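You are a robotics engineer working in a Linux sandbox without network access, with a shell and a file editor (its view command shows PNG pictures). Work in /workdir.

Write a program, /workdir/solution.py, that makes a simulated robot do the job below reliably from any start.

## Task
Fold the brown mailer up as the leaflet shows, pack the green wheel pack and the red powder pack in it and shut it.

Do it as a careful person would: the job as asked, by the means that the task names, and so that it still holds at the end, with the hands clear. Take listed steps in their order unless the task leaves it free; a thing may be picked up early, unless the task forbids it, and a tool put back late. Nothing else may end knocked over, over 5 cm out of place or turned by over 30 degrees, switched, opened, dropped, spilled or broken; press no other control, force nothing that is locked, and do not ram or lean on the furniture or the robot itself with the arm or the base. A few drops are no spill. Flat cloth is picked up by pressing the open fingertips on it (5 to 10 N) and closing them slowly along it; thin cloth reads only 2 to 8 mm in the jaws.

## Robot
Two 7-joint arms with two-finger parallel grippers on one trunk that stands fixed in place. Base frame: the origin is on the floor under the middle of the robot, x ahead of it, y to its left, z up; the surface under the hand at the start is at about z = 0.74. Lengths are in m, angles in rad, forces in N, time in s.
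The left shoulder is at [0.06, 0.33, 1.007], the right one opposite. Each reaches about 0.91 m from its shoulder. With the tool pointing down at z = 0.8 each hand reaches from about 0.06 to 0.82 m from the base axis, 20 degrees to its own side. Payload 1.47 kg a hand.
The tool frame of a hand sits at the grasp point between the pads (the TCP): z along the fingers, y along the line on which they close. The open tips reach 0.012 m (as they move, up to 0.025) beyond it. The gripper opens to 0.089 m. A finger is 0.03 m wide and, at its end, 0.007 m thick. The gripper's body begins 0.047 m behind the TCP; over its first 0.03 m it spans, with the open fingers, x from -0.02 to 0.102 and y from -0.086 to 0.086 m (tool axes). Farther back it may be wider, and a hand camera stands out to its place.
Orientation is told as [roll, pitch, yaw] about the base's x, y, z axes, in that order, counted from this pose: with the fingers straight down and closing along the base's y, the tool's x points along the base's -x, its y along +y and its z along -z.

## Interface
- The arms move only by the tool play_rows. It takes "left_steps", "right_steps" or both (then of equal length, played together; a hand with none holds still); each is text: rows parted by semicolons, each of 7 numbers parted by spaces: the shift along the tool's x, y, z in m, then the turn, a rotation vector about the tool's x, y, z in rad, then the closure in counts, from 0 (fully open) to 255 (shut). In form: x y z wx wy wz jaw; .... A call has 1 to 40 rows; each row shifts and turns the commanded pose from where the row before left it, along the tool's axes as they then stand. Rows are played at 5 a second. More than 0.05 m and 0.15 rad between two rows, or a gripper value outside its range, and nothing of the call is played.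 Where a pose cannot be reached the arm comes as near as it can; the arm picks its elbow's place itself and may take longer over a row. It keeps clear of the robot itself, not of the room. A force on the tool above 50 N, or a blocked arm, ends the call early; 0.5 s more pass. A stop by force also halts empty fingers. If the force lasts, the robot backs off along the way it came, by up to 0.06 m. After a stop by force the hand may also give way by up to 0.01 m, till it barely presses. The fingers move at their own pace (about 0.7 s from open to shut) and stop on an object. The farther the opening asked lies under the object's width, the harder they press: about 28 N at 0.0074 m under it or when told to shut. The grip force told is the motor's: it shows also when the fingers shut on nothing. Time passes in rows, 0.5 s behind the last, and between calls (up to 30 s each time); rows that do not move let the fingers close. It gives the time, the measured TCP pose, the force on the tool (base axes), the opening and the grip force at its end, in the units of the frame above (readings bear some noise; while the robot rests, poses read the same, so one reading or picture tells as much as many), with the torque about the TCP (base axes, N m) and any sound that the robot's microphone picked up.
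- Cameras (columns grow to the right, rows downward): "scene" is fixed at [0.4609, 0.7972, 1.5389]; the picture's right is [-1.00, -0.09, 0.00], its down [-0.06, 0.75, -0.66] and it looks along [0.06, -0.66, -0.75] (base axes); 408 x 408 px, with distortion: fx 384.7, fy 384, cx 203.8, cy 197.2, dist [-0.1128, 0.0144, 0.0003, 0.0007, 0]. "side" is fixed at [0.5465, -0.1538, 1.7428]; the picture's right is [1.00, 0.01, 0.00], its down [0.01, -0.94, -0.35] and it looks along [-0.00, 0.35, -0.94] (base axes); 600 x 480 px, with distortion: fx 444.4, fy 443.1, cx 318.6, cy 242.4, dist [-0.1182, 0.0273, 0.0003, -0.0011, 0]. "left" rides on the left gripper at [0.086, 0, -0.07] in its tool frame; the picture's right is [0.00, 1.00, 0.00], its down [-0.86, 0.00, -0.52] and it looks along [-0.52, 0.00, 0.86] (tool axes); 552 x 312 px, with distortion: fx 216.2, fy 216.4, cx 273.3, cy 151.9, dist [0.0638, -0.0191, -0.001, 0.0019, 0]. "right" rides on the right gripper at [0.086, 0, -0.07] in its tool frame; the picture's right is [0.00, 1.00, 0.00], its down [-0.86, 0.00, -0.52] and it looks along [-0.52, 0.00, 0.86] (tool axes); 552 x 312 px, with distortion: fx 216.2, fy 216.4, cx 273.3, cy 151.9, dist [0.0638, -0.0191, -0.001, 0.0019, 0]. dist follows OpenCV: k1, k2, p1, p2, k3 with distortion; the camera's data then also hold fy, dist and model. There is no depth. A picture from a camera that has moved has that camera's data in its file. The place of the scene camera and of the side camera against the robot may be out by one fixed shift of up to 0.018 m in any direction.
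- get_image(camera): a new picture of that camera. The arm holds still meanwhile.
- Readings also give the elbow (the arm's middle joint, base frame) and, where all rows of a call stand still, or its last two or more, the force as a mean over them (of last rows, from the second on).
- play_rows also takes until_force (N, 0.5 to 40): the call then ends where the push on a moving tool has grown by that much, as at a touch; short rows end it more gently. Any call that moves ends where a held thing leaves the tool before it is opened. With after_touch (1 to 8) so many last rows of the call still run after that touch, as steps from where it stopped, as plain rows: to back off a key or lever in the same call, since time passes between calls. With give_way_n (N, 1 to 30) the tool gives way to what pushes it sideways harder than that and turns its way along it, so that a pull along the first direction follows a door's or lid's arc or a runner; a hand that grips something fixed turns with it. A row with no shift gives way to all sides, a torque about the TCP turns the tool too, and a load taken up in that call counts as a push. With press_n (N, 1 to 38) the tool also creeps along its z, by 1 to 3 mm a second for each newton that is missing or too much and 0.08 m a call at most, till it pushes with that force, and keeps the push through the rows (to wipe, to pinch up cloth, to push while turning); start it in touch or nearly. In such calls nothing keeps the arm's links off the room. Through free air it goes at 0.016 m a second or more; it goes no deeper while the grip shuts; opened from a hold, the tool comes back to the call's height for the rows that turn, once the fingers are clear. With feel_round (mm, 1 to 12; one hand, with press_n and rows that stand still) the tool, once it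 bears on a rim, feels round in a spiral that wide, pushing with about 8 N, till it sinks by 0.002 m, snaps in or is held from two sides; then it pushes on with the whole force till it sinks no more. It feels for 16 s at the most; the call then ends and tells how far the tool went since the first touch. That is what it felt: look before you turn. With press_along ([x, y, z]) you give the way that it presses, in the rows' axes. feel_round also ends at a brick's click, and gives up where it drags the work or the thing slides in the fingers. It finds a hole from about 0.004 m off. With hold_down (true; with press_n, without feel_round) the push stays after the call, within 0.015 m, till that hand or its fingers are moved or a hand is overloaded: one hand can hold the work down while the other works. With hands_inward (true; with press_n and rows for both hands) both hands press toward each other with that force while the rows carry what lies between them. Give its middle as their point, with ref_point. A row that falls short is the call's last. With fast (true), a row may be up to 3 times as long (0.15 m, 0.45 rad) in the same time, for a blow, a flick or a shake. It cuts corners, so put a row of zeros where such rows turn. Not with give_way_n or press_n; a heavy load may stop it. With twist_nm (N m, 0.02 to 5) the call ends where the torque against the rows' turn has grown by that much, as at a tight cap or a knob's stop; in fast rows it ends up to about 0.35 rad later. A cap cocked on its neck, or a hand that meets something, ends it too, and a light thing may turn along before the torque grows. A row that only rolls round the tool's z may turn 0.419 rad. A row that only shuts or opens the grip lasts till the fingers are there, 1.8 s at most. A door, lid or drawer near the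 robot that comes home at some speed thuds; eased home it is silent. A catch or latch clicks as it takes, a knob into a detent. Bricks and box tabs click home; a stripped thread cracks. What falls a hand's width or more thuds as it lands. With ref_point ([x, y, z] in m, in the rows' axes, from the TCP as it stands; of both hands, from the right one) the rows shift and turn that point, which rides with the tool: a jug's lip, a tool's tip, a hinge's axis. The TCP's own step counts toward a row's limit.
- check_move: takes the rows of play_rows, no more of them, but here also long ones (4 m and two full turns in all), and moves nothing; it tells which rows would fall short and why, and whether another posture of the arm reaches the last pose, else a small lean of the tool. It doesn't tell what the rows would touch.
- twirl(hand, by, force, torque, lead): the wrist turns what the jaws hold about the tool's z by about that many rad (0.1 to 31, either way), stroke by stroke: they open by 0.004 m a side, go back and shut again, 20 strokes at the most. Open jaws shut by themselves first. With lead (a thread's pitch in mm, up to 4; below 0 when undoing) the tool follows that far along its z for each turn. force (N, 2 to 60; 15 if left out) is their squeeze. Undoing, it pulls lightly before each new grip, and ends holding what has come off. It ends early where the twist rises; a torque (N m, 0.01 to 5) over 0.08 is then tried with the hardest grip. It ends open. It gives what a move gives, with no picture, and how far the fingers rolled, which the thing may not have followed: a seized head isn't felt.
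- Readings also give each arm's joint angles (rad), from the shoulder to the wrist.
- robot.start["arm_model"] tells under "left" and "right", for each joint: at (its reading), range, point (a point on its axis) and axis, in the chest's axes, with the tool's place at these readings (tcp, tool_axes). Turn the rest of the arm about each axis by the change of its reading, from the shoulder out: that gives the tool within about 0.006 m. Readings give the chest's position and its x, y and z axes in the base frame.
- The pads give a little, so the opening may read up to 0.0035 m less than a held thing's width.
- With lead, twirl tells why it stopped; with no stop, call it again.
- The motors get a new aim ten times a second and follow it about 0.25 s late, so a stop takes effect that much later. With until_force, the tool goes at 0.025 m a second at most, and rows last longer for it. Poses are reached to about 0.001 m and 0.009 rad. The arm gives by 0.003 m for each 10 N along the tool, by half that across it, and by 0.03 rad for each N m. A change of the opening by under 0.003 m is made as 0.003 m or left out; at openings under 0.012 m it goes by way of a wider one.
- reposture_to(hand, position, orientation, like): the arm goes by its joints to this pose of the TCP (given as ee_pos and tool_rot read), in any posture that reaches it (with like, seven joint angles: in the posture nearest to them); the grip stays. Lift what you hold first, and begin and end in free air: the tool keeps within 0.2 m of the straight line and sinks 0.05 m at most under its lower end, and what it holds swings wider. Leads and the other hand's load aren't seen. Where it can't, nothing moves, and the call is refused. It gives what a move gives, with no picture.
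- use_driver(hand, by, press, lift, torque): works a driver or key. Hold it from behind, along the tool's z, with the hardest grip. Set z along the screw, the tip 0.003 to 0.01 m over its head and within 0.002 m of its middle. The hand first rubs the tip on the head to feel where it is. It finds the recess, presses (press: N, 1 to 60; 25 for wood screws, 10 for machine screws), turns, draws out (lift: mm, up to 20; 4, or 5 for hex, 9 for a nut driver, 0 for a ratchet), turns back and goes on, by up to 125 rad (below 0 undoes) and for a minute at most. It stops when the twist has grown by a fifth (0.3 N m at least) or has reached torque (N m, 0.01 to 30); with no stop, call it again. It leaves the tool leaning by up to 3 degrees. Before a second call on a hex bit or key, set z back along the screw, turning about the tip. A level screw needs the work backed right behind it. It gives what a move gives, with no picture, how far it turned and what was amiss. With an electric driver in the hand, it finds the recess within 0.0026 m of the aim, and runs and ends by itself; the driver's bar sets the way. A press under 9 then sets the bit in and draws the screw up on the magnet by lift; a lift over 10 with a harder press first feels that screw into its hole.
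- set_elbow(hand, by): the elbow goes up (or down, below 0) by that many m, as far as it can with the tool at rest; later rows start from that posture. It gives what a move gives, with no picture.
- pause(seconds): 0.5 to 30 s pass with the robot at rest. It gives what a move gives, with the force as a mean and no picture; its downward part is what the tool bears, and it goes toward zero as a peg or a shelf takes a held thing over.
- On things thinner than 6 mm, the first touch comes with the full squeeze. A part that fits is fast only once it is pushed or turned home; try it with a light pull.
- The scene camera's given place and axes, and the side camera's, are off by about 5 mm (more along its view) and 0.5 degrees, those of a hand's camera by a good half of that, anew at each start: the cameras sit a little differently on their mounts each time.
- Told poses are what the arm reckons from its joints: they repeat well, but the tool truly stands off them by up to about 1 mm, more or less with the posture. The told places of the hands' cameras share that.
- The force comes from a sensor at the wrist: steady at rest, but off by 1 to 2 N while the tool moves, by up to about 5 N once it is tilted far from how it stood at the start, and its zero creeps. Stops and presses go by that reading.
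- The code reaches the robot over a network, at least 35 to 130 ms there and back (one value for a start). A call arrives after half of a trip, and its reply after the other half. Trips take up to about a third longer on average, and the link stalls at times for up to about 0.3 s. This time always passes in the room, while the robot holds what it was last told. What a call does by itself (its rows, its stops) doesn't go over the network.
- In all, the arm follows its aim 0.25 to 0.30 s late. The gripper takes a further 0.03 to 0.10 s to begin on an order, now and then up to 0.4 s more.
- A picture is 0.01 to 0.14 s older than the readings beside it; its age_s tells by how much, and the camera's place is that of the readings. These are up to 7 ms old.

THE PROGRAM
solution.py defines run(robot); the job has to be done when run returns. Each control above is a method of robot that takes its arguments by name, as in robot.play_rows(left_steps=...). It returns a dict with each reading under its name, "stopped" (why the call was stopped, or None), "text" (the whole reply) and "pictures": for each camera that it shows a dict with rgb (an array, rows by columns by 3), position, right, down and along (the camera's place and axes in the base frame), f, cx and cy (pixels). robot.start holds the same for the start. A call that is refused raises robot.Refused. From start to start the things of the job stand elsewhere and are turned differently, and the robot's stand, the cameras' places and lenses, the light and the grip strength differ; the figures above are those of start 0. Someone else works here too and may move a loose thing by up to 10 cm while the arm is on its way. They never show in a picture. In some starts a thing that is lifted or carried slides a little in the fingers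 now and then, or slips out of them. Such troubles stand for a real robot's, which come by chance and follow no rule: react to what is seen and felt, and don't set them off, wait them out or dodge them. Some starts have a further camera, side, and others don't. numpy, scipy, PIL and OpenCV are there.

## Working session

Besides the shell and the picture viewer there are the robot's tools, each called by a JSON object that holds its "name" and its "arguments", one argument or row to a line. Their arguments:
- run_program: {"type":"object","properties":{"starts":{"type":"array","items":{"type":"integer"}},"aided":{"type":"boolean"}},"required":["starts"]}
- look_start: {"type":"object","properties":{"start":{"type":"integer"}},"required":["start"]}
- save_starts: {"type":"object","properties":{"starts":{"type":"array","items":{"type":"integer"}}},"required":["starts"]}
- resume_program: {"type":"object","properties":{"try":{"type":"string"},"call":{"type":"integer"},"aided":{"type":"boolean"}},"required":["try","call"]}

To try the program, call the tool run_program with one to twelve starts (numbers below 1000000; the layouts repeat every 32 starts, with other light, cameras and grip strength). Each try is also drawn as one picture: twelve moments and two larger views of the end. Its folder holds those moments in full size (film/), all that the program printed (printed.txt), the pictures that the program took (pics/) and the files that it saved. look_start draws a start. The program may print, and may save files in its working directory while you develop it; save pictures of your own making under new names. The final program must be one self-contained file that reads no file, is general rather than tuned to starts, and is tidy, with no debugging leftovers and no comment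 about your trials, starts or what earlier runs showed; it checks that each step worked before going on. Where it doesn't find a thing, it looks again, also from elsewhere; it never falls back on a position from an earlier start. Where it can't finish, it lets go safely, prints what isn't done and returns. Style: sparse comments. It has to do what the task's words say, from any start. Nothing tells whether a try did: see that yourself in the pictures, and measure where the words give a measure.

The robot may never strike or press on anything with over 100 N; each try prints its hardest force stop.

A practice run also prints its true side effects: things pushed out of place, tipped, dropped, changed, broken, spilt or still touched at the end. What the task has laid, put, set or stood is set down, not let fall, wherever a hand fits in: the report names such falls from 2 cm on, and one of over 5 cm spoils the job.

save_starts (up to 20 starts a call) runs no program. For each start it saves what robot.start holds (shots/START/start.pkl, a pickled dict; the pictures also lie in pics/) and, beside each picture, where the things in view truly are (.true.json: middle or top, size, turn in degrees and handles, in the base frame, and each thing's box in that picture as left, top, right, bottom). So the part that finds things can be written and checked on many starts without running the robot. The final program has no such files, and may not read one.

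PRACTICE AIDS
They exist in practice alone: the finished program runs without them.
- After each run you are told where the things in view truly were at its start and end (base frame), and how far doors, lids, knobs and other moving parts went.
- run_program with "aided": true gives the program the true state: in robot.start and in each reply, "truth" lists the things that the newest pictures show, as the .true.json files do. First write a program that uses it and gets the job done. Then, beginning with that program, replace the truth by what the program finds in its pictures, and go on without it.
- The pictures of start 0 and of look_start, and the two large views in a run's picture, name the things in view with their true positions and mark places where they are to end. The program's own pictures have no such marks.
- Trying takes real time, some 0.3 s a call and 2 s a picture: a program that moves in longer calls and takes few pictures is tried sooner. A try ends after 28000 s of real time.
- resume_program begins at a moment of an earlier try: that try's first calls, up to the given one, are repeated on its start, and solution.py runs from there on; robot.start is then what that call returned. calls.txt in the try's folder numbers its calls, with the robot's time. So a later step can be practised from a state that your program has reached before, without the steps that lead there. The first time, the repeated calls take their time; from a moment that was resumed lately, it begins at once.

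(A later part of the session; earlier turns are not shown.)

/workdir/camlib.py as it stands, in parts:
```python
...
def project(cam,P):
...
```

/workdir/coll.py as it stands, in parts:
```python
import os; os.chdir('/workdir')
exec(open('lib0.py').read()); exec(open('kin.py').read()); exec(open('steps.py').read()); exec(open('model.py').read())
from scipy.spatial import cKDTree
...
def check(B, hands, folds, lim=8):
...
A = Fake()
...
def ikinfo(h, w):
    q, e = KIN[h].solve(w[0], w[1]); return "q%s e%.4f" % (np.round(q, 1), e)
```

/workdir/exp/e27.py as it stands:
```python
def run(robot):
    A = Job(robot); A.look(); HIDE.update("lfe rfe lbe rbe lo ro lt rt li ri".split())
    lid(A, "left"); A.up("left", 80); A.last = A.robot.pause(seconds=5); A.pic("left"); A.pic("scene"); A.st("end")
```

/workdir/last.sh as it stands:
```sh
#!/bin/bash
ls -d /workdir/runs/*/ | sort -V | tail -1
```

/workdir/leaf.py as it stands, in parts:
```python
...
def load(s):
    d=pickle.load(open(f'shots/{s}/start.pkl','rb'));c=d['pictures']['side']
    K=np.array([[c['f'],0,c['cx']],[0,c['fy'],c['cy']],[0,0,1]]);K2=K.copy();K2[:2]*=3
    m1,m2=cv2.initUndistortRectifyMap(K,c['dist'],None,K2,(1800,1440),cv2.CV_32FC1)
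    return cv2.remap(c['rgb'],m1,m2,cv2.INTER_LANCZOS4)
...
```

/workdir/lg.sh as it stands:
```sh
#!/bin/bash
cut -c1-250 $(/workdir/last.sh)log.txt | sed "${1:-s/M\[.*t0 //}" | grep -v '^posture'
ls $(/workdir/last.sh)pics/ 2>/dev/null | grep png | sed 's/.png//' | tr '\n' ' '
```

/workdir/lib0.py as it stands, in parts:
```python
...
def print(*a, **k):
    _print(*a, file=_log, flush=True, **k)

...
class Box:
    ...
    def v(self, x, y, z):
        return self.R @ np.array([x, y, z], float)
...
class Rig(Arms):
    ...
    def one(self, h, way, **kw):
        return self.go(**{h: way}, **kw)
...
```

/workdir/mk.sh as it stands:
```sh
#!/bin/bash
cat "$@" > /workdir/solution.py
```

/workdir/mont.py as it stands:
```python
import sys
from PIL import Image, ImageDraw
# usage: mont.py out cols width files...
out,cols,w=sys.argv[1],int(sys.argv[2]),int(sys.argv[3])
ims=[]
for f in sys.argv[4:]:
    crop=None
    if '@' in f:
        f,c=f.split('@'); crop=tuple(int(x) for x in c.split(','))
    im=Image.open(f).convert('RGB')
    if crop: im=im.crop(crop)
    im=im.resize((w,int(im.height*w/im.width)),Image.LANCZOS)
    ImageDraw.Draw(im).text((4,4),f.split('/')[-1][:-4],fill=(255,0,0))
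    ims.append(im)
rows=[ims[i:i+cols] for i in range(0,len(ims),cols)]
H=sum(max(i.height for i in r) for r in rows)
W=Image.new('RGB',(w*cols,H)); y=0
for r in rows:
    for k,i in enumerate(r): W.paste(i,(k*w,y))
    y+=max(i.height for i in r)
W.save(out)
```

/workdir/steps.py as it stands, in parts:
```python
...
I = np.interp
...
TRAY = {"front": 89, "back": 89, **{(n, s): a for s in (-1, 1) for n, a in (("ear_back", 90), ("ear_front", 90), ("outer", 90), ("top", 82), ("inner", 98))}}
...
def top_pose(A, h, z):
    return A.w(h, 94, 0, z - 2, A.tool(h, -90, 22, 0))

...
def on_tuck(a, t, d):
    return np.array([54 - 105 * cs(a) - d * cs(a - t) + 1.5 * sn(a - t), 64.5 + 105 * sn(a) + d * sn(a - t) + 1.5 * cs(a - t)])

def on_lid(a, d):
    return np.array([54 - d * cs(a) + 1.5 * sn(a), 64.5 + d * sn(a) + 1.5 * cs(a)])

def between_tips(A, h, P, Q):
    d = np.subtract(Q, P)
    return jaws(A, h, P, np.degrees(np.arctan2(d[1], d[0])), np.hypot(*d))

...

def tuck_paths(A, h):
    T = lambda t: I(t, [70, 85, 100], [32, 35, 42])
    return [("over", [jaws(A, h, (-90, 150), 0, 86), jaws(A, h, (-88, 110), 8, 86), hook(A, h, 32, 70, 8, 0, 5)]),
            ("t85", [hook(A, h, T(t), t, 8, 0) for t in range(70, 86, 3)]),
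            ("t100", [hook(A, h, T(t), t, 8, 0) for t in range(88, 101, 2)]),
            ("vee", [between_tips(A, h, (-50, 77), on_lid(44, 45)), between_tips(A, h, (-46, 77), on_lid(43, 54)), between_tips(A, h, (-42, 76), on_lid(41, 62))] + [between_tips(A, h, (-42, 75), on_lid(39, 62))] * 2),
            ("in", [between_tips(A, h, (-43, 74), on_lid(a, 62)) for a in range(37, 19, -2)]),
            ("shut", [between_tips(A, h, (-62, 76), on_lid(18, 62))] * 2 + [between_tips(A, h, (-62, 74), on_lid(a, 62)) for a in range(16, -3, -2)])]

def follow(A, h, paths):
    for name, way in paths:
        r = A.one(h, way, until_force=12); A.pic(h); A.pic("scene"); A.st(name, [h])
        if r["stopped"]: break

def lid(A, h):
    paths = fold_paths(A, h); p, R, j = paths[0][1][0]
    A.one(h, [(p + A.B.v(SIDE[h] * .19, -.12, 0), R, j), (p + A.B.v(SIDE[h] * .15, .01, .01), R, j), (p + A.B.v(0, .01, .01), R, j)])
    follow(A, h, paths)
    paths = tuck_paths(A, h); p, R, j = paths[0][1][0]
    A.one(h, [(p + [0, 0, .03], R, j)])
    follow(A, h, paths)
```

```bash
cd /workdir && ./lg.sh 's/M\[.*t0 //; s/lw=.*//'
```

```text
lid45      t=542 l[ -8.6 -28.  172.4] F[-0.3  1.1  0.4] oF[ 0.6 -0.3 21.4] | F=90 B=91 LID=40 TUCK=3 
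lid1       t=549 l[ -7.7 -87.7  76.6] F[-0.9  0.3  0.5] oF[ 0.5 -0.2 21.5] | F=90 B=91 LID=84 TUCK=3 
down       t=552 l[  -7.5 -110.6   19.2] F[-0.7 -2.7  0.1] ERR3.1 oF[ 0.8  0.5 21.2] | F=91 B=91 LID=87 TUCK=42 
t64        t=554 l[  -7.9 -103.4   27.1] F[-2.1 -4.8 -0.4] ERR4.5 oF[ 0.9  0.5 21.5] | F=91 B=88 LID=84 TUCK=52 
t88        t=557 l[ -7.3 -85.5  57.4] F[-1.7 -2.6 -0.1] ERR2.9 oF[ 0.7  0.8 21.6] | B~88 F=91 LID=63 TUCK=80 
t110       t=560 l[ -6.5 -62.1  71.3] F[-1.  -2.8  0.3] ERR1.7 oF[ 0.7  0.7 21.4] | B~88 F=91 LID=49 TUCK=103 
t132       t=562 l[ -6.4 -38.2  73.5] F[-1.4 -2.4 -0.1] ERR1.7 oF[ 0.5  1.  21.5] | B~87 F=91 LID=42 TUCK=123 
dwell      t=571 l[ -6.5 -38.1  73.4] F[-1.3 -1.6 -0.5] ERR1.7 oF[ 0.6  1.1 21.3] | B~87 F=91 LID=42 TUCK=123 
free       t=577 l[  -6.6 -119.3  163.9] F[-0.7  0.1 -0.5] oF[ 0.5  1.2 21. ] | F=91 B=89 LID=44 TUCK=73 
over       t=585 l[ 12.8 -40.1  81.7] F[-1.2 -0.2  0.2] w86.2 oF[ 0.5  1.  21.4] | B~89 F=90 LID=59 TUCK=73 
t85        t=587 l[ 13.5 -24.8  79.1] F[-0.7 -0.9  0. ] w86.2 oF[ 0.7  0.9 21.2] | F=90 B=90 LID=54 TUCK=80 
t100       t=589 l[ 12.8 -10.6  89.3] F[-1.3 -0.8 -0.5] w86.2 oF[ 0.8  0.9 21. ] | F=90 B=90 LID=46 TUCK=88 
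vee        t=591 l[ 10.3 -16.1  92.5] F[-0.2  3.  -1. ] ERR2.5 w59.7 oF[-0.  -1.4 21.8] | M[0.563, 0.005, 0.744] y-85.0 t2 F=90 B=91 LID=42 TUCK=112 
in         t=594 l[  8.4  -6.4 104.3] F[0.3 5.7 1.9] w51.5 oF[ 1.2 -1.7 20.6] | M[0.559, 0.005, 0.743] y-82.0 t1 F=90 B=91 LID=28 TUCK=124 
end        t=601 l[  9.4 -10.5 178.5] F[-1.1  0.  -1.8] ERR6.5 w44.1 r[97.5 -6.2 30.5] F[0.5 1.2 0.4] ERR31.0 | M[0.549, 0.009, 0.812] y-85.0 t6 F=90 B=90 LID=23 TUCK=133 
312_left 313_scene 315_left 316_scene 318_left 319_scene 321_left 322_scene 324_left 325_scene 327_left 328_scene 330_left 331_scene 333_left 334_scene 336_left 337_scene 340_left 341_scene 343_left 344_scene 346_left 347_scene 349_left 350_scene 352_left 353_scene 356_left 357_scene 
```

```bash
cd /workdir
sed -n '284,289p' runs/049_start4/calls.txt
python3 - <<'E'
s=open('steps.py').read()
a=s.index('def tuck_paths'); b=s.index('def follow')
s=s[:a]+'''def tuck_paths(A, h):
    V = lambda a, t, d=34: between_tips(A, h, on_tuck(a, t, d), on_lid(a, 70))
    push = lambda a: between_tips(A, h, on_lid(a, 70) + [-66, I(a, [0, 24], [4, -12])], on_lid(a, 70))
    p, R, j = V(38, 58)
    return [("over", [(p + [0, 0, .045], R, j), (p, R, j)]),
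            ("t90", [V(38, t) for t in range(62, 91, 4) for _ in range(2)]),
            ("t120", [V(38, t) for t in range(94, 123, 4) for _ in range(2)]),
            ("in", [V(a, 122) for a in range(36, 23, -2)]),
            ("open", [V(24, t) for t in (112, 102, 92, 82) for _ in range(2)]),
            ("shut", [push(a) for a in range(24, -3, -2)])]

'''+s[b:]
s=s.replace('''    follow(A, h, paths)
    paths = tuck_paths''','''    follow(A, h, paths)

def tuck(A, h):
    paths = tuck_paths''')
s=s.replace("    A.one(h, [(p + [0, 0, .03], R, j)])\n    follow","    A.one(h, [(p + [0, 0, .01], R, j)])\n    follow")
open('steps.py','w').write(s)
E
cat > t3.py <<'E'
exec(open('/workdir/coll.py').read())
A.B=Box(.57,0,-np.pi/2)
hold=top_pose(A,"right",65)
W={**TRAY,("wing",-1):90,("wing",1):90}
for (n,way),(a,t) in zip(tuck_paths(A,"left"),((38,73),(38,90),(38,122),(24,122),(24,104),(0,90))):
    w=way[-1]
    print(n,w[2],[c for c in check(A.B,[w,hold],{**W,"lid":90-a,"tuck":t}) if c[0]!='1'],ikinfo("left",w), np.degrees(np.arcsin(abs(w[1][2,1]))).round())
E
python3 t3.py; sed -i 's/    lid(A, "left"); A.up/    tuck(A, "left"); A.up/' exp/e27.py; ./mk.sh lib0.py kin.py steps.py exp/e27.py
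```

```text
284 577.4 s play_rows
285 577.5 s get_image
286 577.6 s get_image
287 580.7 s play_rows
288 585.0 s play_rows
289 585.1 s get_image
over 78 ['0tip+1-lid -1'] q[0.5 0.5 0.  1.7 0.4 1.  1.9] e0.0000 9.0
t90 109 ['0tip-1-tuck 0', '0tip+1-lid -1'] q[0.5 0.3 0.  2.  0.4 0.6 1.8] e0.0000 6.0
t120 151 ['0tip-1-tuck 2', '0tip+1-lid -1'] q[0.6 0.3 0.  2.2 0.2 0.2 1.9] e0.0000 22.0
in 151 ['0tip-1-tuck 2', '0tip+1-lid -1'] q[ 0.7  0.4  0.   2.3  0.8 -0.3  1.4] e0.0000 36.0
open 100 ['0tip+1-lid -1'] q[0.6 0.3 0.  2.2 0.3 0.3 1.8] e0.0000 16.0
shut 65 ['0tip+1-lid -1'] q[ 0.6  0.4 -0.   1.9  0.5  0.7  1.8] e0.0000 3.0
```

{"name": "resume_program", "arguments": {
  "try": "049_start4",
  "call": 286,
  "aided": true
}}

```text
start 4: the program ran to its end; ended at 608 s after 23 calls; force stops 0; side effects: ml box right roll is still touched; picture: runs/050_start4/film.png
truly, at the start (base frame, m): brown mailer middle [0.547, 0.012, 0.741], turned -104.0 degrees; green wheel pack middle [0.6, 0.312, 0.75], turned -20.0 degrees; brown mailer inside top [0.551, 0.011, 0.743], turned -104.0 degrees; red powder pack middle [0.57, -0.27, 0.749], turned 171.0 degrees; brown mailer left front ear middle [0.492, 0.133, 0.741], turned to -0.0 degrees (shut 90.0, open 0.0); brown mailer left inner wall middle [0.593, 0.19, 0.741], turned to 0.0 degrees (shut 90.0, open 0.0); brown mailer left wall top middle [0.584, 0.157, 0.741], turned to 0.0 degrees (shut 90.0, open 0.0); brown mailer left outer wall middle [0.576, 0.123, 0.741], turned to -0.0 degrees (shut 90.0, open 0.0); brown mailer front wall middle [0.465, 0.033, 0.741], turned to 0.0 degrees (shut 90.0, open 0.0); brown mailer left back ear middle [0.655, 0.092, 0.741], turned to 0.0 degrees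 (shut 90.0, open 0.0); brown mailer right front ear middle [0.44, -0.068, 0.741], turned to -0.0 degrees (shut 90.0, open 0.0); brown mailer right inner wall middle [0.502, -0.166, 0.741], turned to 0.0 degrees (shut 90.0, open 0.0); brown mailer right wall top middle [0.51, -0.133, 0.741], turned to 0.0 degrees (shut 90.0, open 0.0); brown mailer right outer wall middle [0.519, -0.099, 0.741], turned to -0.0 degrees (shut 90.0, open 0.0); brown mailer back wall middle [0.63, -0.009, 0.741], turned to -0.0 degrees (shut 90.0, open 0.0); brown mailer left lid wing middle [0.735, 0.062, 0.741], turned to 0.0 degrees (shut 90.0, open 0.0)
truly, at the end (base frame, m): brown mailer middle [0.573, 0.001, 0.741], turned -90.0 degrees; green wheel pack middle [0.575, 0.017, 0.753], turned 180.0 degrees; brown mailer inside top [0.577, 0.001, 0.743], turned -90.0 degrees; red powder pack middle [0.576, -0.046, 0.752], turned 180.0 degrees; brown mailer right wall top middle [0.573, -0.079, 0.805], turned to 82.9 degrees (shut 90.0, open 0.0); brown mailer right outer wall middle [0.573, -0.082, 0.773], turned to 89.8 degrees (shut 90.0, open 0.0); brown mailer right lid wing middle [0.574, -0.07, 0.78], turned to 92.5 degrees (shut 90.0, open 0.0); brown mailer right inner wall middle [0.573, -0.075, 0.774], turned to 96.4 degrees (shut 90.0, open 0.0); brown mailer lid middle [0.574, 0.001, 0.803], turned to 91.3 degrees (shut 90.0, open 0.0); brown mailer tuck flap middle [0.522, 0.001, 0.773], turned to 88.3 degrees (shut 90.0, open 0.0); brown mailer back wall middle [0.627, 0.001, 0.773], turned to 90.5 degrees (shut 90.0, open 0.0); brown mailer front wall middle [0.519, 0.001, 0.773], turned to 89.9 degrees (shut 90.0, open 0.0); brown mailer left wall top middle [0.573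, 0.081, 0.805], turned to 81.9 degrees (shut 90.0, open 0.0); brown mailer left lid wing middle [0.575, 0.072, 0.78], turned to 92.3 degrees (shut 90.0, open 0.0); brown mailer left inner wall middle [0.573, 0.077, 0.774], turned to 97.4 degrees (shut 90.0, open 0.0); brown mailer left outer wall middle [0.573, 0.084, 0.773], turned to 89.6 degrees (shut 90.0, open 0.0)
truly, parts that move: brown mailer left front ear turns from 90 (shut) to 0 (open) degrees: -0 at the start, -0 to 89.5 on the way, 89.5 at the end; brown mailer left inner wall turns from 90 (shut) to 0 (open) degrees: 0 at the start, 0 to 97.5 on the way, 97.4 at the end; brown mailer left wall top turns from 90 (shut) to 0 (open) degrees: 0 at the start, 0 to 81.9 on the way, 81.9 at the end; brown mailer left outer wall turns from 90 (shut) to 0 (open) degrees: -0 at the start, -0 to 89.6 on the way, 89.6 at the end; brown mailer front wall turns from 90 (shut) to 0 (open) degrees: 0 at the start, 0 to 91 on the way, 89.9 at the end; brown mailer left back ear turns from 90 (shut) to 0 (open) degrees: 0 at the start, 0 to 89.5 on the way, 89.5 at the end; brown mailer right front ear turns from 90 (shut) to 0 (open) degrees: -0 at the start, -0 to 89.5 on the way, 89.5 at the end; brown mailer right inner wall turns from 90 (shut) to 0 (open) degrees: 0 at the start, 0 to 96.6 on the way, 96.4 at the end
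```

```bash
cd /workdir && ./lg.sh 's/M\[.*t0 //; s/lw=.*//'
```

```text
over       t=584 l[ 10.9 -30.6 115.2] F[-0.8 -0.1  0. ] w61.2 oF[ 0.8  1.  21.3] | F=90 B=90 LID=52 TUCK=73 
t90        t=588 l[ 10.1 -25.7 109. ] F[-0.2 -1.   0.5] w49.9 oF[ 0.7  1.  21.2] | F=90 B=90 LID=53 TUCK=88 
t120       t=593 l[  9.  -19.3 106.7] F[-2.5 -2.3  0.5] w36.3 oF[ 0.6  1.3 21.1] | F=90 B=89 LID=54 TUCK=115 
in         t=595 l[  9.  -27.7  87.2] F[-0.6 -2.3  0.7] w36.7 oF[ 0.9  0.7 21.7] | B~89 F=90 LID=67 TUCK=115 
open       t=597 l[  9.9 -36.3  89.2] F[-1.1  0.  -0.5] w53.4 oF[ 0.6  1.2 21.1] | B~89 F=90 LID=68 TUCK=103 
shut       t=601 l[ 10.7 -49.2  65.6] F[-0.9 -0.3  1.5] w67.9 oF[ 0.7  1.3 21.2] | B~91 F=90 LID=91 TUCK=88 
end        t=607 l[ 10.9 -49.2 145.4] F[-0.7 -0.2 -0.5] w67.5 r[95.5 -0.  60.7] F[ 0.6  1.2 21.1] | F=90 B=90 LID=91 TUCK=88 
339_scene 342_left 343_scene 345_left 346_scene 348_left 349_scene 351_left 352_scene 354_left 355_scene 357_left 358_scene 361_left 362_scene 
```

```bash
cd /workdir
cp steps.py steps_050.py; P=runs/050_start4/pics; python3 mont.py v/m.png 2 700 $P/339_scene.png@130,60,330,220 $P/348_left.png $P/361_left.png $P/362_scene.png@130,60,330,220
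```

```text
(no output)
```

View /workdir/v/m.png

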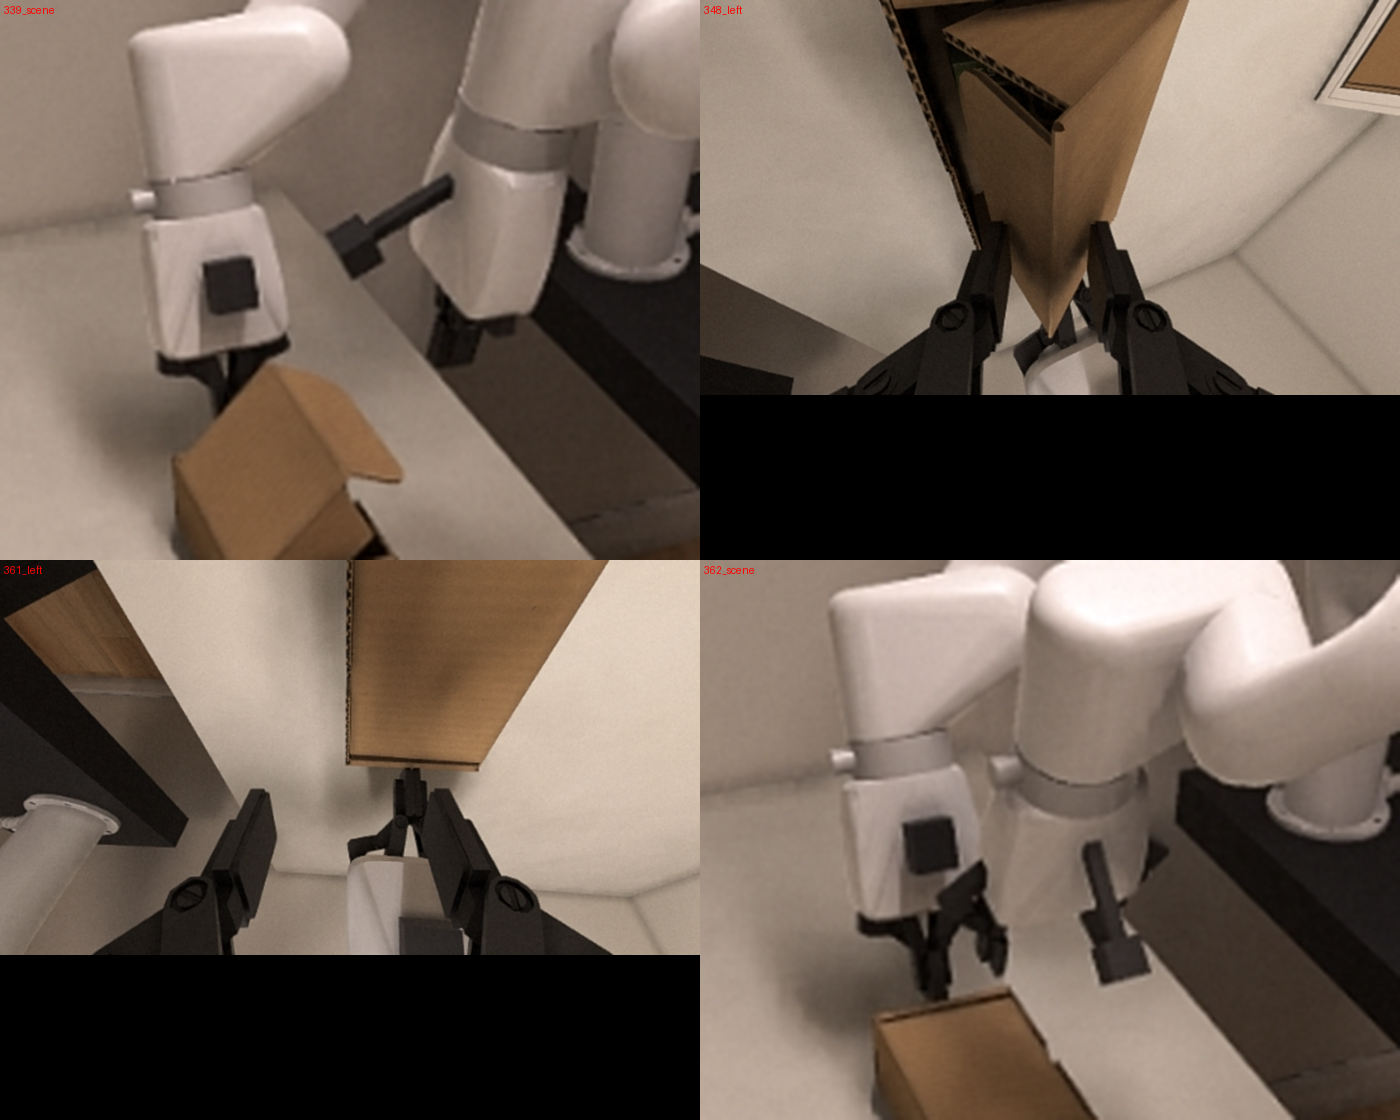

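```bash
cd /workdir; cat camlib.py; python3 - <<'E'
import pickle,json,glob,numpy as np
s=pickle.load(open('shots/3/start.pkl','rb'))
print(s.keys()); p=s['pictures']['left']; print({k:(v if k!='rgb' else v.shape) for k,v in p.items()})
for i in range(32):
    s=pickle.load(open('shots/%d/start.pkl'%i,'rb'))
    T={}
    for f in glob.glob('shots/%d/pics/*.true.json'%i):
        d=json.load(open(f)); d=d if isinstance(d,list) else d.get('things',d)
        for t in d: T[t['name']]=t
    m=T['brown mailer']; g=T.get('green wheel pack'); r=T.get('red powder pack')
    print(i,list(s['pictures'])[3:],m['centre'],m['yaw'],m['size'],g and (g['centre'],g['yaw']),r and (r['centre'],r['yaw']),np.round(s['left_ee_pos'],2),np.round(s['right_ee_pos'],2),np.round(s['chest position'],3))
E
```

```text
import numpy as np, cv2
def project(cam,P):
    P=np.asarray(P,float)
    d=P-np.asarray(cam['position'])
    x=d@np.asarray(cam['right']); y=d@np.asarray(cam['down']); z=d@np.asarray(cam['along'])
    z=np.maximum(z,1e-6)
    x=x/z;y=y/z
    k1,k2,p1,p2,k3=cam.get('dist',[0]*5)
    r2=x*x+y*y
    g=1+k1*r2+k2*r2*r2+k3*r2**3
    u=x*g+2*p1*x*y+p2*(r2+2*x*x); v=y*g+p1*(r2+2*y*y)+2*p2*x*y
    u=np.where(r2>2.6,1e3,u)
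    return np.stack([cam['f']*u+cam['cx'],cam.get('fy',cam['f'])*v+cam['cy']],-1)
def ortho(cam,pose,xs,ys,z):
    X,Y=np.meshgrid(xs,ys)
    c,s=np.cos(pose[2]),np.sin(pose[2])
    P=np.stack([pose[0]+c*X-s*Y,pose[1]+s*X+c*Y,np.full_like(X,z)],-1)
    uv=project(cam,P).astype(np.float32)
    return cv2.remap(cam['rgb'],uv[...,0],uv[...,1],cv2.INTER_CUBIC)
dict_keys(['stopped', 'text', 't', 'left_ee_pos', 'left_tool_rot', 'left_force', 'left_ft_torque', 'left_grip_width', 'left_finger_force', 'left_joint angles', 'left_elbow', 'right_ee_pos', 'right_tool_rot', 'right_force', 'right_ft_torque', 'right_grip_width', 'right_finger_force', 'right_joint angles', 'right_elbow', 'chest position', 'chest axes', 'pictures', 'arm_model'])
{'position': array([0.3289, 0.2042, 1.1528]), 'right': array([-2.5e-03,  1.0e+00, -6.0e-04]), 'down': array([0.8558, 0.0024, 0.5174]), 'along': array([ 5.174e-01,  8.000e-04, -8.558e-01]), 'f': 216.2, 'cx': 273.3, 'cy': 151.9, 'fy': 216.4, 'dist': array([ 0.0638, -0.0191, -0.001 ,  0.0019,  0.    ]), 'model': 'radial', 'age_s': 0.118, 'rgb': (312, 552, 3)}
0 ['side'] [0.514, 0.22, 0.741] -53.0 [0.166, 0.108, 0.003] ([0.508, 0.493, 0.75], 175.0) ([0.479, -0.151, 0.749], -91.0) [0.45 0.39 0.99] [ 0.39 -0.04  1.07] [0.    0.    1.007]
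1 ['side'] [0.631, 0.02, 0.741] 40.0 [0.166, 0.108, 0.003] ([0.588, 0.316, 0.75], 48.0) ([0.618, -0.249, 0.749], -30.0) [0.57 0.24 0.99] [ 0.44 -0.15  1.03] [0.    0.    1.007]
2 ['side'] [0.525, 0.081, 0.741] 49.0 [0.166, 0.108, 0.003] ([0.592, 0.399, 0.75], -137.0) ([0.566, -0.211, 0.749], -56.0) [0.41 0.21 1.06] [ 0.45 -0.11  0.99] [-0.     0.     1.007]
3 ['side'] [0.572, 0.066, 0.741] -130.0 [0.166, 0.108, 0.003] ([0.57, 0.439, 0.75], -115.0) ([0.584, -0.229, 0.749], -38.0) [0.41 0.21 1.08] [ 0.45 -0.1   1.03] [ 0.    -0.     1.007]
4 ['side'] [0.547, 0.012, 0.741] -104.0 [0.166, 0.108, 0.003] ([0.6, 0.312, 0.75], -20.0) ([0.57, -0.27, 0.749], 171.0) [0.48 0.24 0.98] [ 0.37 -0.13  1.08] [0.    0.    1.007]
5 ['side'] [0.629, 0.005, 0.741] 137.0 [0.166, 0.108, 0.003] ([0.632, 0.312, 0.75], 158.0) ([0.62, -0.305, 0.749], -106.0) [0.47 0.25 1.02] [ 0.47 -0.23  1.01] [-0.     0.     1.007]
6 ['side'] [0.505, -0.071, 0.741] -129.0 [0.166, 0.108, 0.003] ([0.544, 0.305, 0.75], 30.0) ([0.5, -0.364, 0.749], -144.0) [0.43 0.17 1.07] [ 0.42 -0.19  1.02] [-0.    -0.     1.007]
7 ['side'] [0.523, 0.143, 0.741] -103.0 [0.166, 0.108, 0.003] ([0.584, 0.455, 0.75], -153.0) ([0.623, -0.223, 0.749], 89.0) [0.41 0.34 1.06] [ 0.45 -0.1   1.05] [ 0.    -0.     1.007]
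8 ['side'] [0.533, 0.006, 0.741] -105.0 [0.166, 0.108, 0.003] ([0.6, 0.354, 0.75], -176.0) ([0.637, -0.262, 0.749], 147.0) [0.43 0.18 1.03] [ 0.49 -0.21  0.99] [-0.     0.     1.007]
9 ['side'] [0.479, 0.038, 0.741] -122.0 [0.166, 0.108, 0.003] ([0.566, 0.377, 0.75], 78.0) ([0.556, -0.257, 0.749], 56.0) [0.41 0.21 1.06] [ 0.48 -0.11  1.03] [ 0.    -0.     1.007]
10 ['side'] [0.477, 0.003, 0.741] -64.0 [0.166, 0.108, 0.003] ([0.59, 0.267, 0.75], -136.0) ([0.553, -0.345, 0.749], 46.0) [0.44 0.15 1.04] [ 0.43 -0.18  1.06] [-0.    -0.     1.007]
11 ['side'] [0.594, -0.046, 0.741] 66.0 [0.166, 0.108, 0.003] ([0.636, 0.304, 0.75], 19.0) ([0.639, -0.349, 0.749], -76.0) [0.62 0.23 0.99] [ 0.5  -0.26  0.99] [-0.    -0.     1.007]
12 ['side'] [0.592, -0.053, 0.741] 175.0 [0.166, 0.108, 0.003] ([0.582, 0.219, 0.75], -75.0) ([0.578, -0.408, 0.749], 90.0) [0.38 0.09 1.06] [ 0.39 -0.26  1.08] [0.    0.    1.007]
13 ['side'] [0.532, 0.063, 0.741] -59.0 [0.166, 0.108, 0.003] ([0.536, 0.419, 0.75], -93.0) ([0.588, -0.227, 0.749], -167.0) [0.39 0.24 1.05] [ 0.44 -0.14  1.05] [-0.     0.     1.007]
14 ['side'] [0.606, 0.133, 0.741] -151.0 [0.166, 0.108, 0.003] ([0.618, 0.434, 0.75], -39.0) ([0.619, -0.227, 0.749], -14.0) [0.4  0.29 1.04] [ 0.46 -0.08  1.01] [ 0.    -0.     1.007]
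15 ['side'] [0.612, -0.108, 0.741] -115.0 [0.166, 0.108, 0.003] ([0.643, 0.252, 0.75], 28.0) ([0.58, -0.428, 0.749], 66.0) [0.5  0.11 0.98] [ 0.24 -0.56  1.05] [ 0.    -0.     1.007]
16 ['side'] [0.496, 0.01, 0.741] -77.0 [0.166, 0.108, 0.003] ([0.481, 0.347, 0.75], 61.0) ([0.504, -0.293, 0.749], -54.0) [0.46 0.2  1.  ] [ 0.42 -0.19  1.07] [0.    0.    1.007]
17 ['side'] [0.545, 0.072, 0.741] -84.0 [0.166, 0.108, 0.003] ([0.649, 0.382, 0.75], 95.0) ([0.618, -0.227, 0.749], -120.0) [0.32 0.64 1.08] [ 0.49 -0.19  0.98] [ 0.    -0.     1.007]
18 ['side'] [0.581, 0.054, 0.741] -88.0 [0.166, 0.108, 0.003] ([0.692, 0.29, 0.75], 37.0) ([0.63, -0.276, 0.749], -20.0) [0.56 0.34 0.98] [ 0.29 -0.52  1.02] [0.    0.    1.007]
19 ['side'] [0.535, 0.072, 0.741] -60.0 [0.166, 0.108, 0.003] ([0.649, 0.416, 0.75], 85.0) ([0.589, -0.23, 0.749], -132.0) [0.31 0.64 1.08] [ 0.38 -0.08  1.08] [-0.     0.     1.007]
20 ['side'] [0.499, 0.034, 0.741] -101.0 [0.166, 0.108, 0.003] ([0.536, 0.452, 0.75], -69.0) ([0.541, -0.193, 0.749], -101.0) [0.46 0.3  0.99] [ 0.44 -0.13  1.02] [ 0.    -0.     1.007]
21 ['side'] [0.587, 0.112, 0.741] -99.0 [0.166, 0.108, 0.003] ([0.621, 0.408, 0.75], 48.0) ([0.626, -0.313, 0.749], -95.0) [0.43 0.32 1.01] [ 0.45 -0.12  1.05] [0.    0.    1.007]
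22 ['side'] [0.564, 0.103, 0.741] -123.0 [0.166, 0.108, 0.003] ([0.579, 0.419, 0.75], -11.0) ([0.555, -0.249, 0.749], -167.0) [0.47 0.28 1.  ] [ 0.44 -0.15  1.03] [-0.    -0.     1.007]
23 ['side'] [0.557, 0.006, 0.741] -54.0 [0.166, 0.108, 0.003] ([0.58, 0.461, 0.75], -100.0) ([0.545, -0.245, 0.749], 73.0) [0.42 0.19 1.07] [ 0.43 -0.17  1.05] [-0.     0.     1.007]
24 ['side'] [0.572, 0.174, 0.741] 158.0 [0.166, 0.108, 0.003] ([0.594, 0.44, 0.75], 101.0) ([0.534, -0.215, 0.749], 82.0) [0.38 0.26 1.07] [ 0.38 -0.07  1.06] [0.    0.    1.007]
25 ['side'] [0.547, -0.02, 0.741] -143.0 [0.166, 0.108, 0.003] ([0.638, 0.235, 0.75], -166.0) ([0.585, -0.353, 0.749], 137.0) [0.43 0.17 1.  ] [ 0.42 -0.2   1.06] [0.    0.    1.007]
26 ['side'] [0.573, 0.153, 0.741] -66.0 [0.166, 0.108, 0.003] ([0.605, 0.449, 0.75], -123.0) ([0.643, -0.176, 0.749], -131.0) [0.44 0.31 1.04] [ 0.38 -0.08  1.08] [0.    0.    1.007]
27 ['side'] [0.512, 0.114, 0.741] -74.0 [0.166, 0.108, 0.003] ([0.531, 0.382, 0.75], 80.0) ([0.541, -0.198, 0.749], 153.0) [0.39 0.25 1.08] [ 0.45 -0.12  1.01] [0.    0.    1.007]
28 ['side'] [0.57, 0.095, 0.741] -135.0 [0.166, 0.108, 0.003] ([0.53, 0.38, 0.75], -175.0) ([0.57, -0.218, 0.749], 43.0) [0.51 0.34 1.03] [ 0.44 -0.15  1.07] [ 0.    -0.     1.007]
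29 ['side'] [0.564, 0.039, 0.741] -65.0 [0.166, 0.108, 0.003] ([0.551, 0.345, 0.75], -154.0) ([0.538, -0.259, 0.749], -57.0) [0.44 0.25 1.04] [ 0.45 -0.12  1.04] [0.    0.    1.007]
30 ['side'] [0.536, 0.056, 0.741] -76.0 [0.166, 0.108, 0.003] ([0.553, 0.337, 0.75], 19.0) ([0.559, -0.287, 0.749], 112.0) [0.43 0.18 1.  ] [ 0.44 -0.15  0.99] [ 0.    -0.     1.007]
31 ['side'] [0.56, -0.093, 0.741] -3.0 [0.166, 0.108, 0.003] ([0.633, 0.271, 0.75], 178.0) ([0.583, -0.343, 0.749], 45.0) [0.38 0.1  1.08] [ 0.39 -0.25  1.08] [ 0.    -0.     1.007]
```

```bash
cd /workdir && python3 mont.py v/m.png 4 480 shots/{1,2,5,7,9,12,20,27}/pics/000_left.png shots/{3,11,24,31}/pics/000_right.png shots/{1,12,20,27}/pics/000_scene.png
```

```text
(no output)
```

View /workdir/v/m.png

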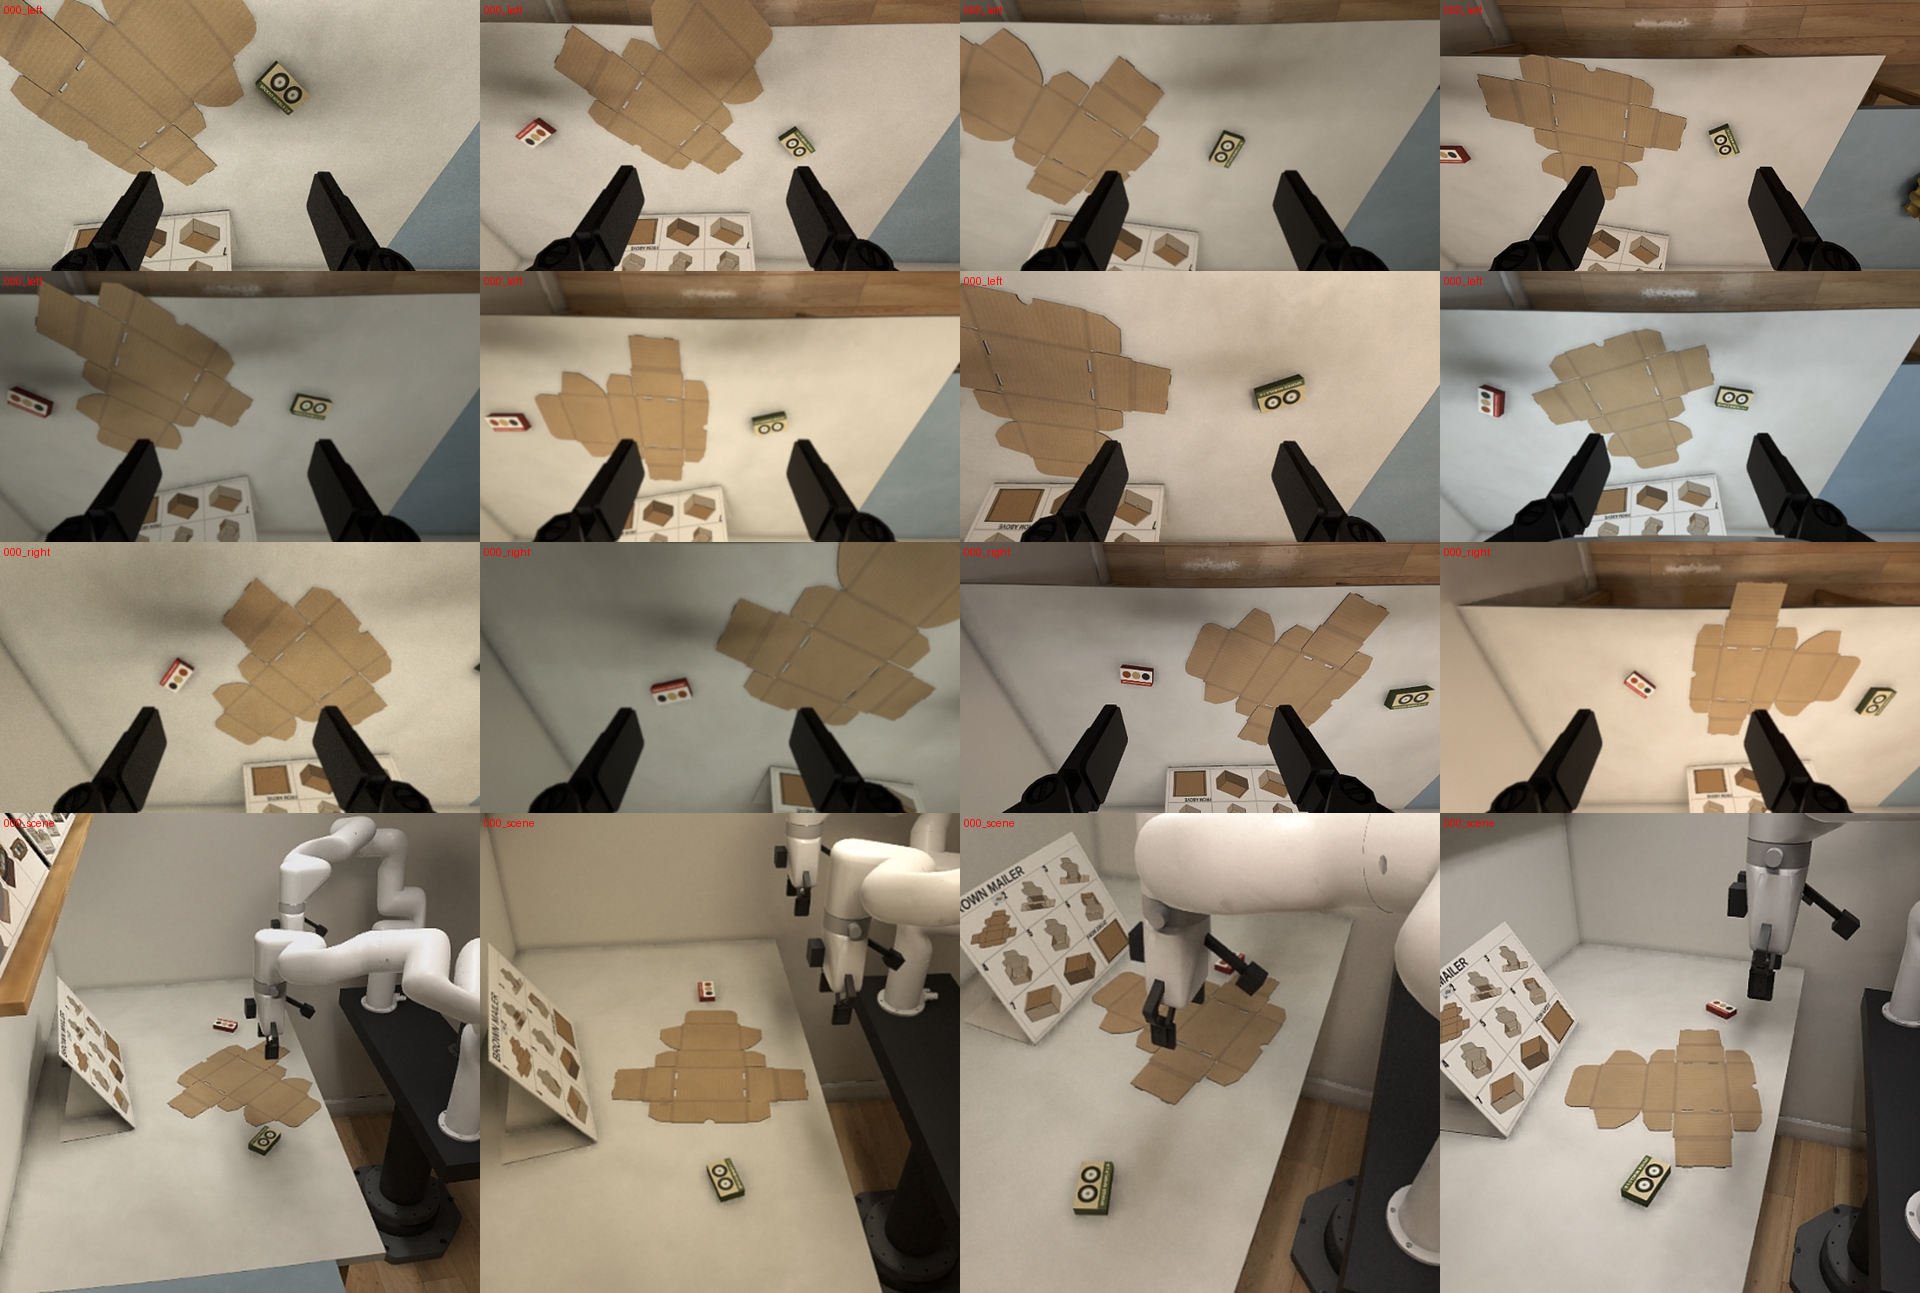

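```bash
cd /workdir && python3 - <<'E'
import pickle,json,glob,numpy as np,cv2
from camlib import project
tiles=[]
for name,h in (("green wheel pack","left"),("red powder pack","right")):
  row=[]
  for i in (1,3,4,9,10,11,20,27):
    s=pickle.load(open('shots/%d/start.pkl'%i,'rb')); d=json.load(open('shots/%d/pics/000_%s.true.json'%(i,h))); d=d if isinstance(d,list) else d['things']
    t=[t for t in d if t['name']==name][0]; c=s['pictures'][h]; u=project(c,t['centre']).astype(int)
    im=cv2.copyMakeBorder(c['rgb'],45,45,45,45,0)[u[1]:u[1]+90,u[0]:u[0]+90]
    row.append(cv2.resize(im,(200,200),interpolation=cv2.INTER_CUBIC))
  tiles.append(np.hstack(row))
r=[cv2.resize(cv2.imread('runs/046_start4/pics/%s.png'%n)[...,::-1],(400,226)) for n in ('232_right','243_right','252_left','263_left')]
tiles.append(np.hstack(r))
cv2.imwrite('v/m.png',np.vstack(tiles)[...,::-1])
E
```

```text
(no output)
```

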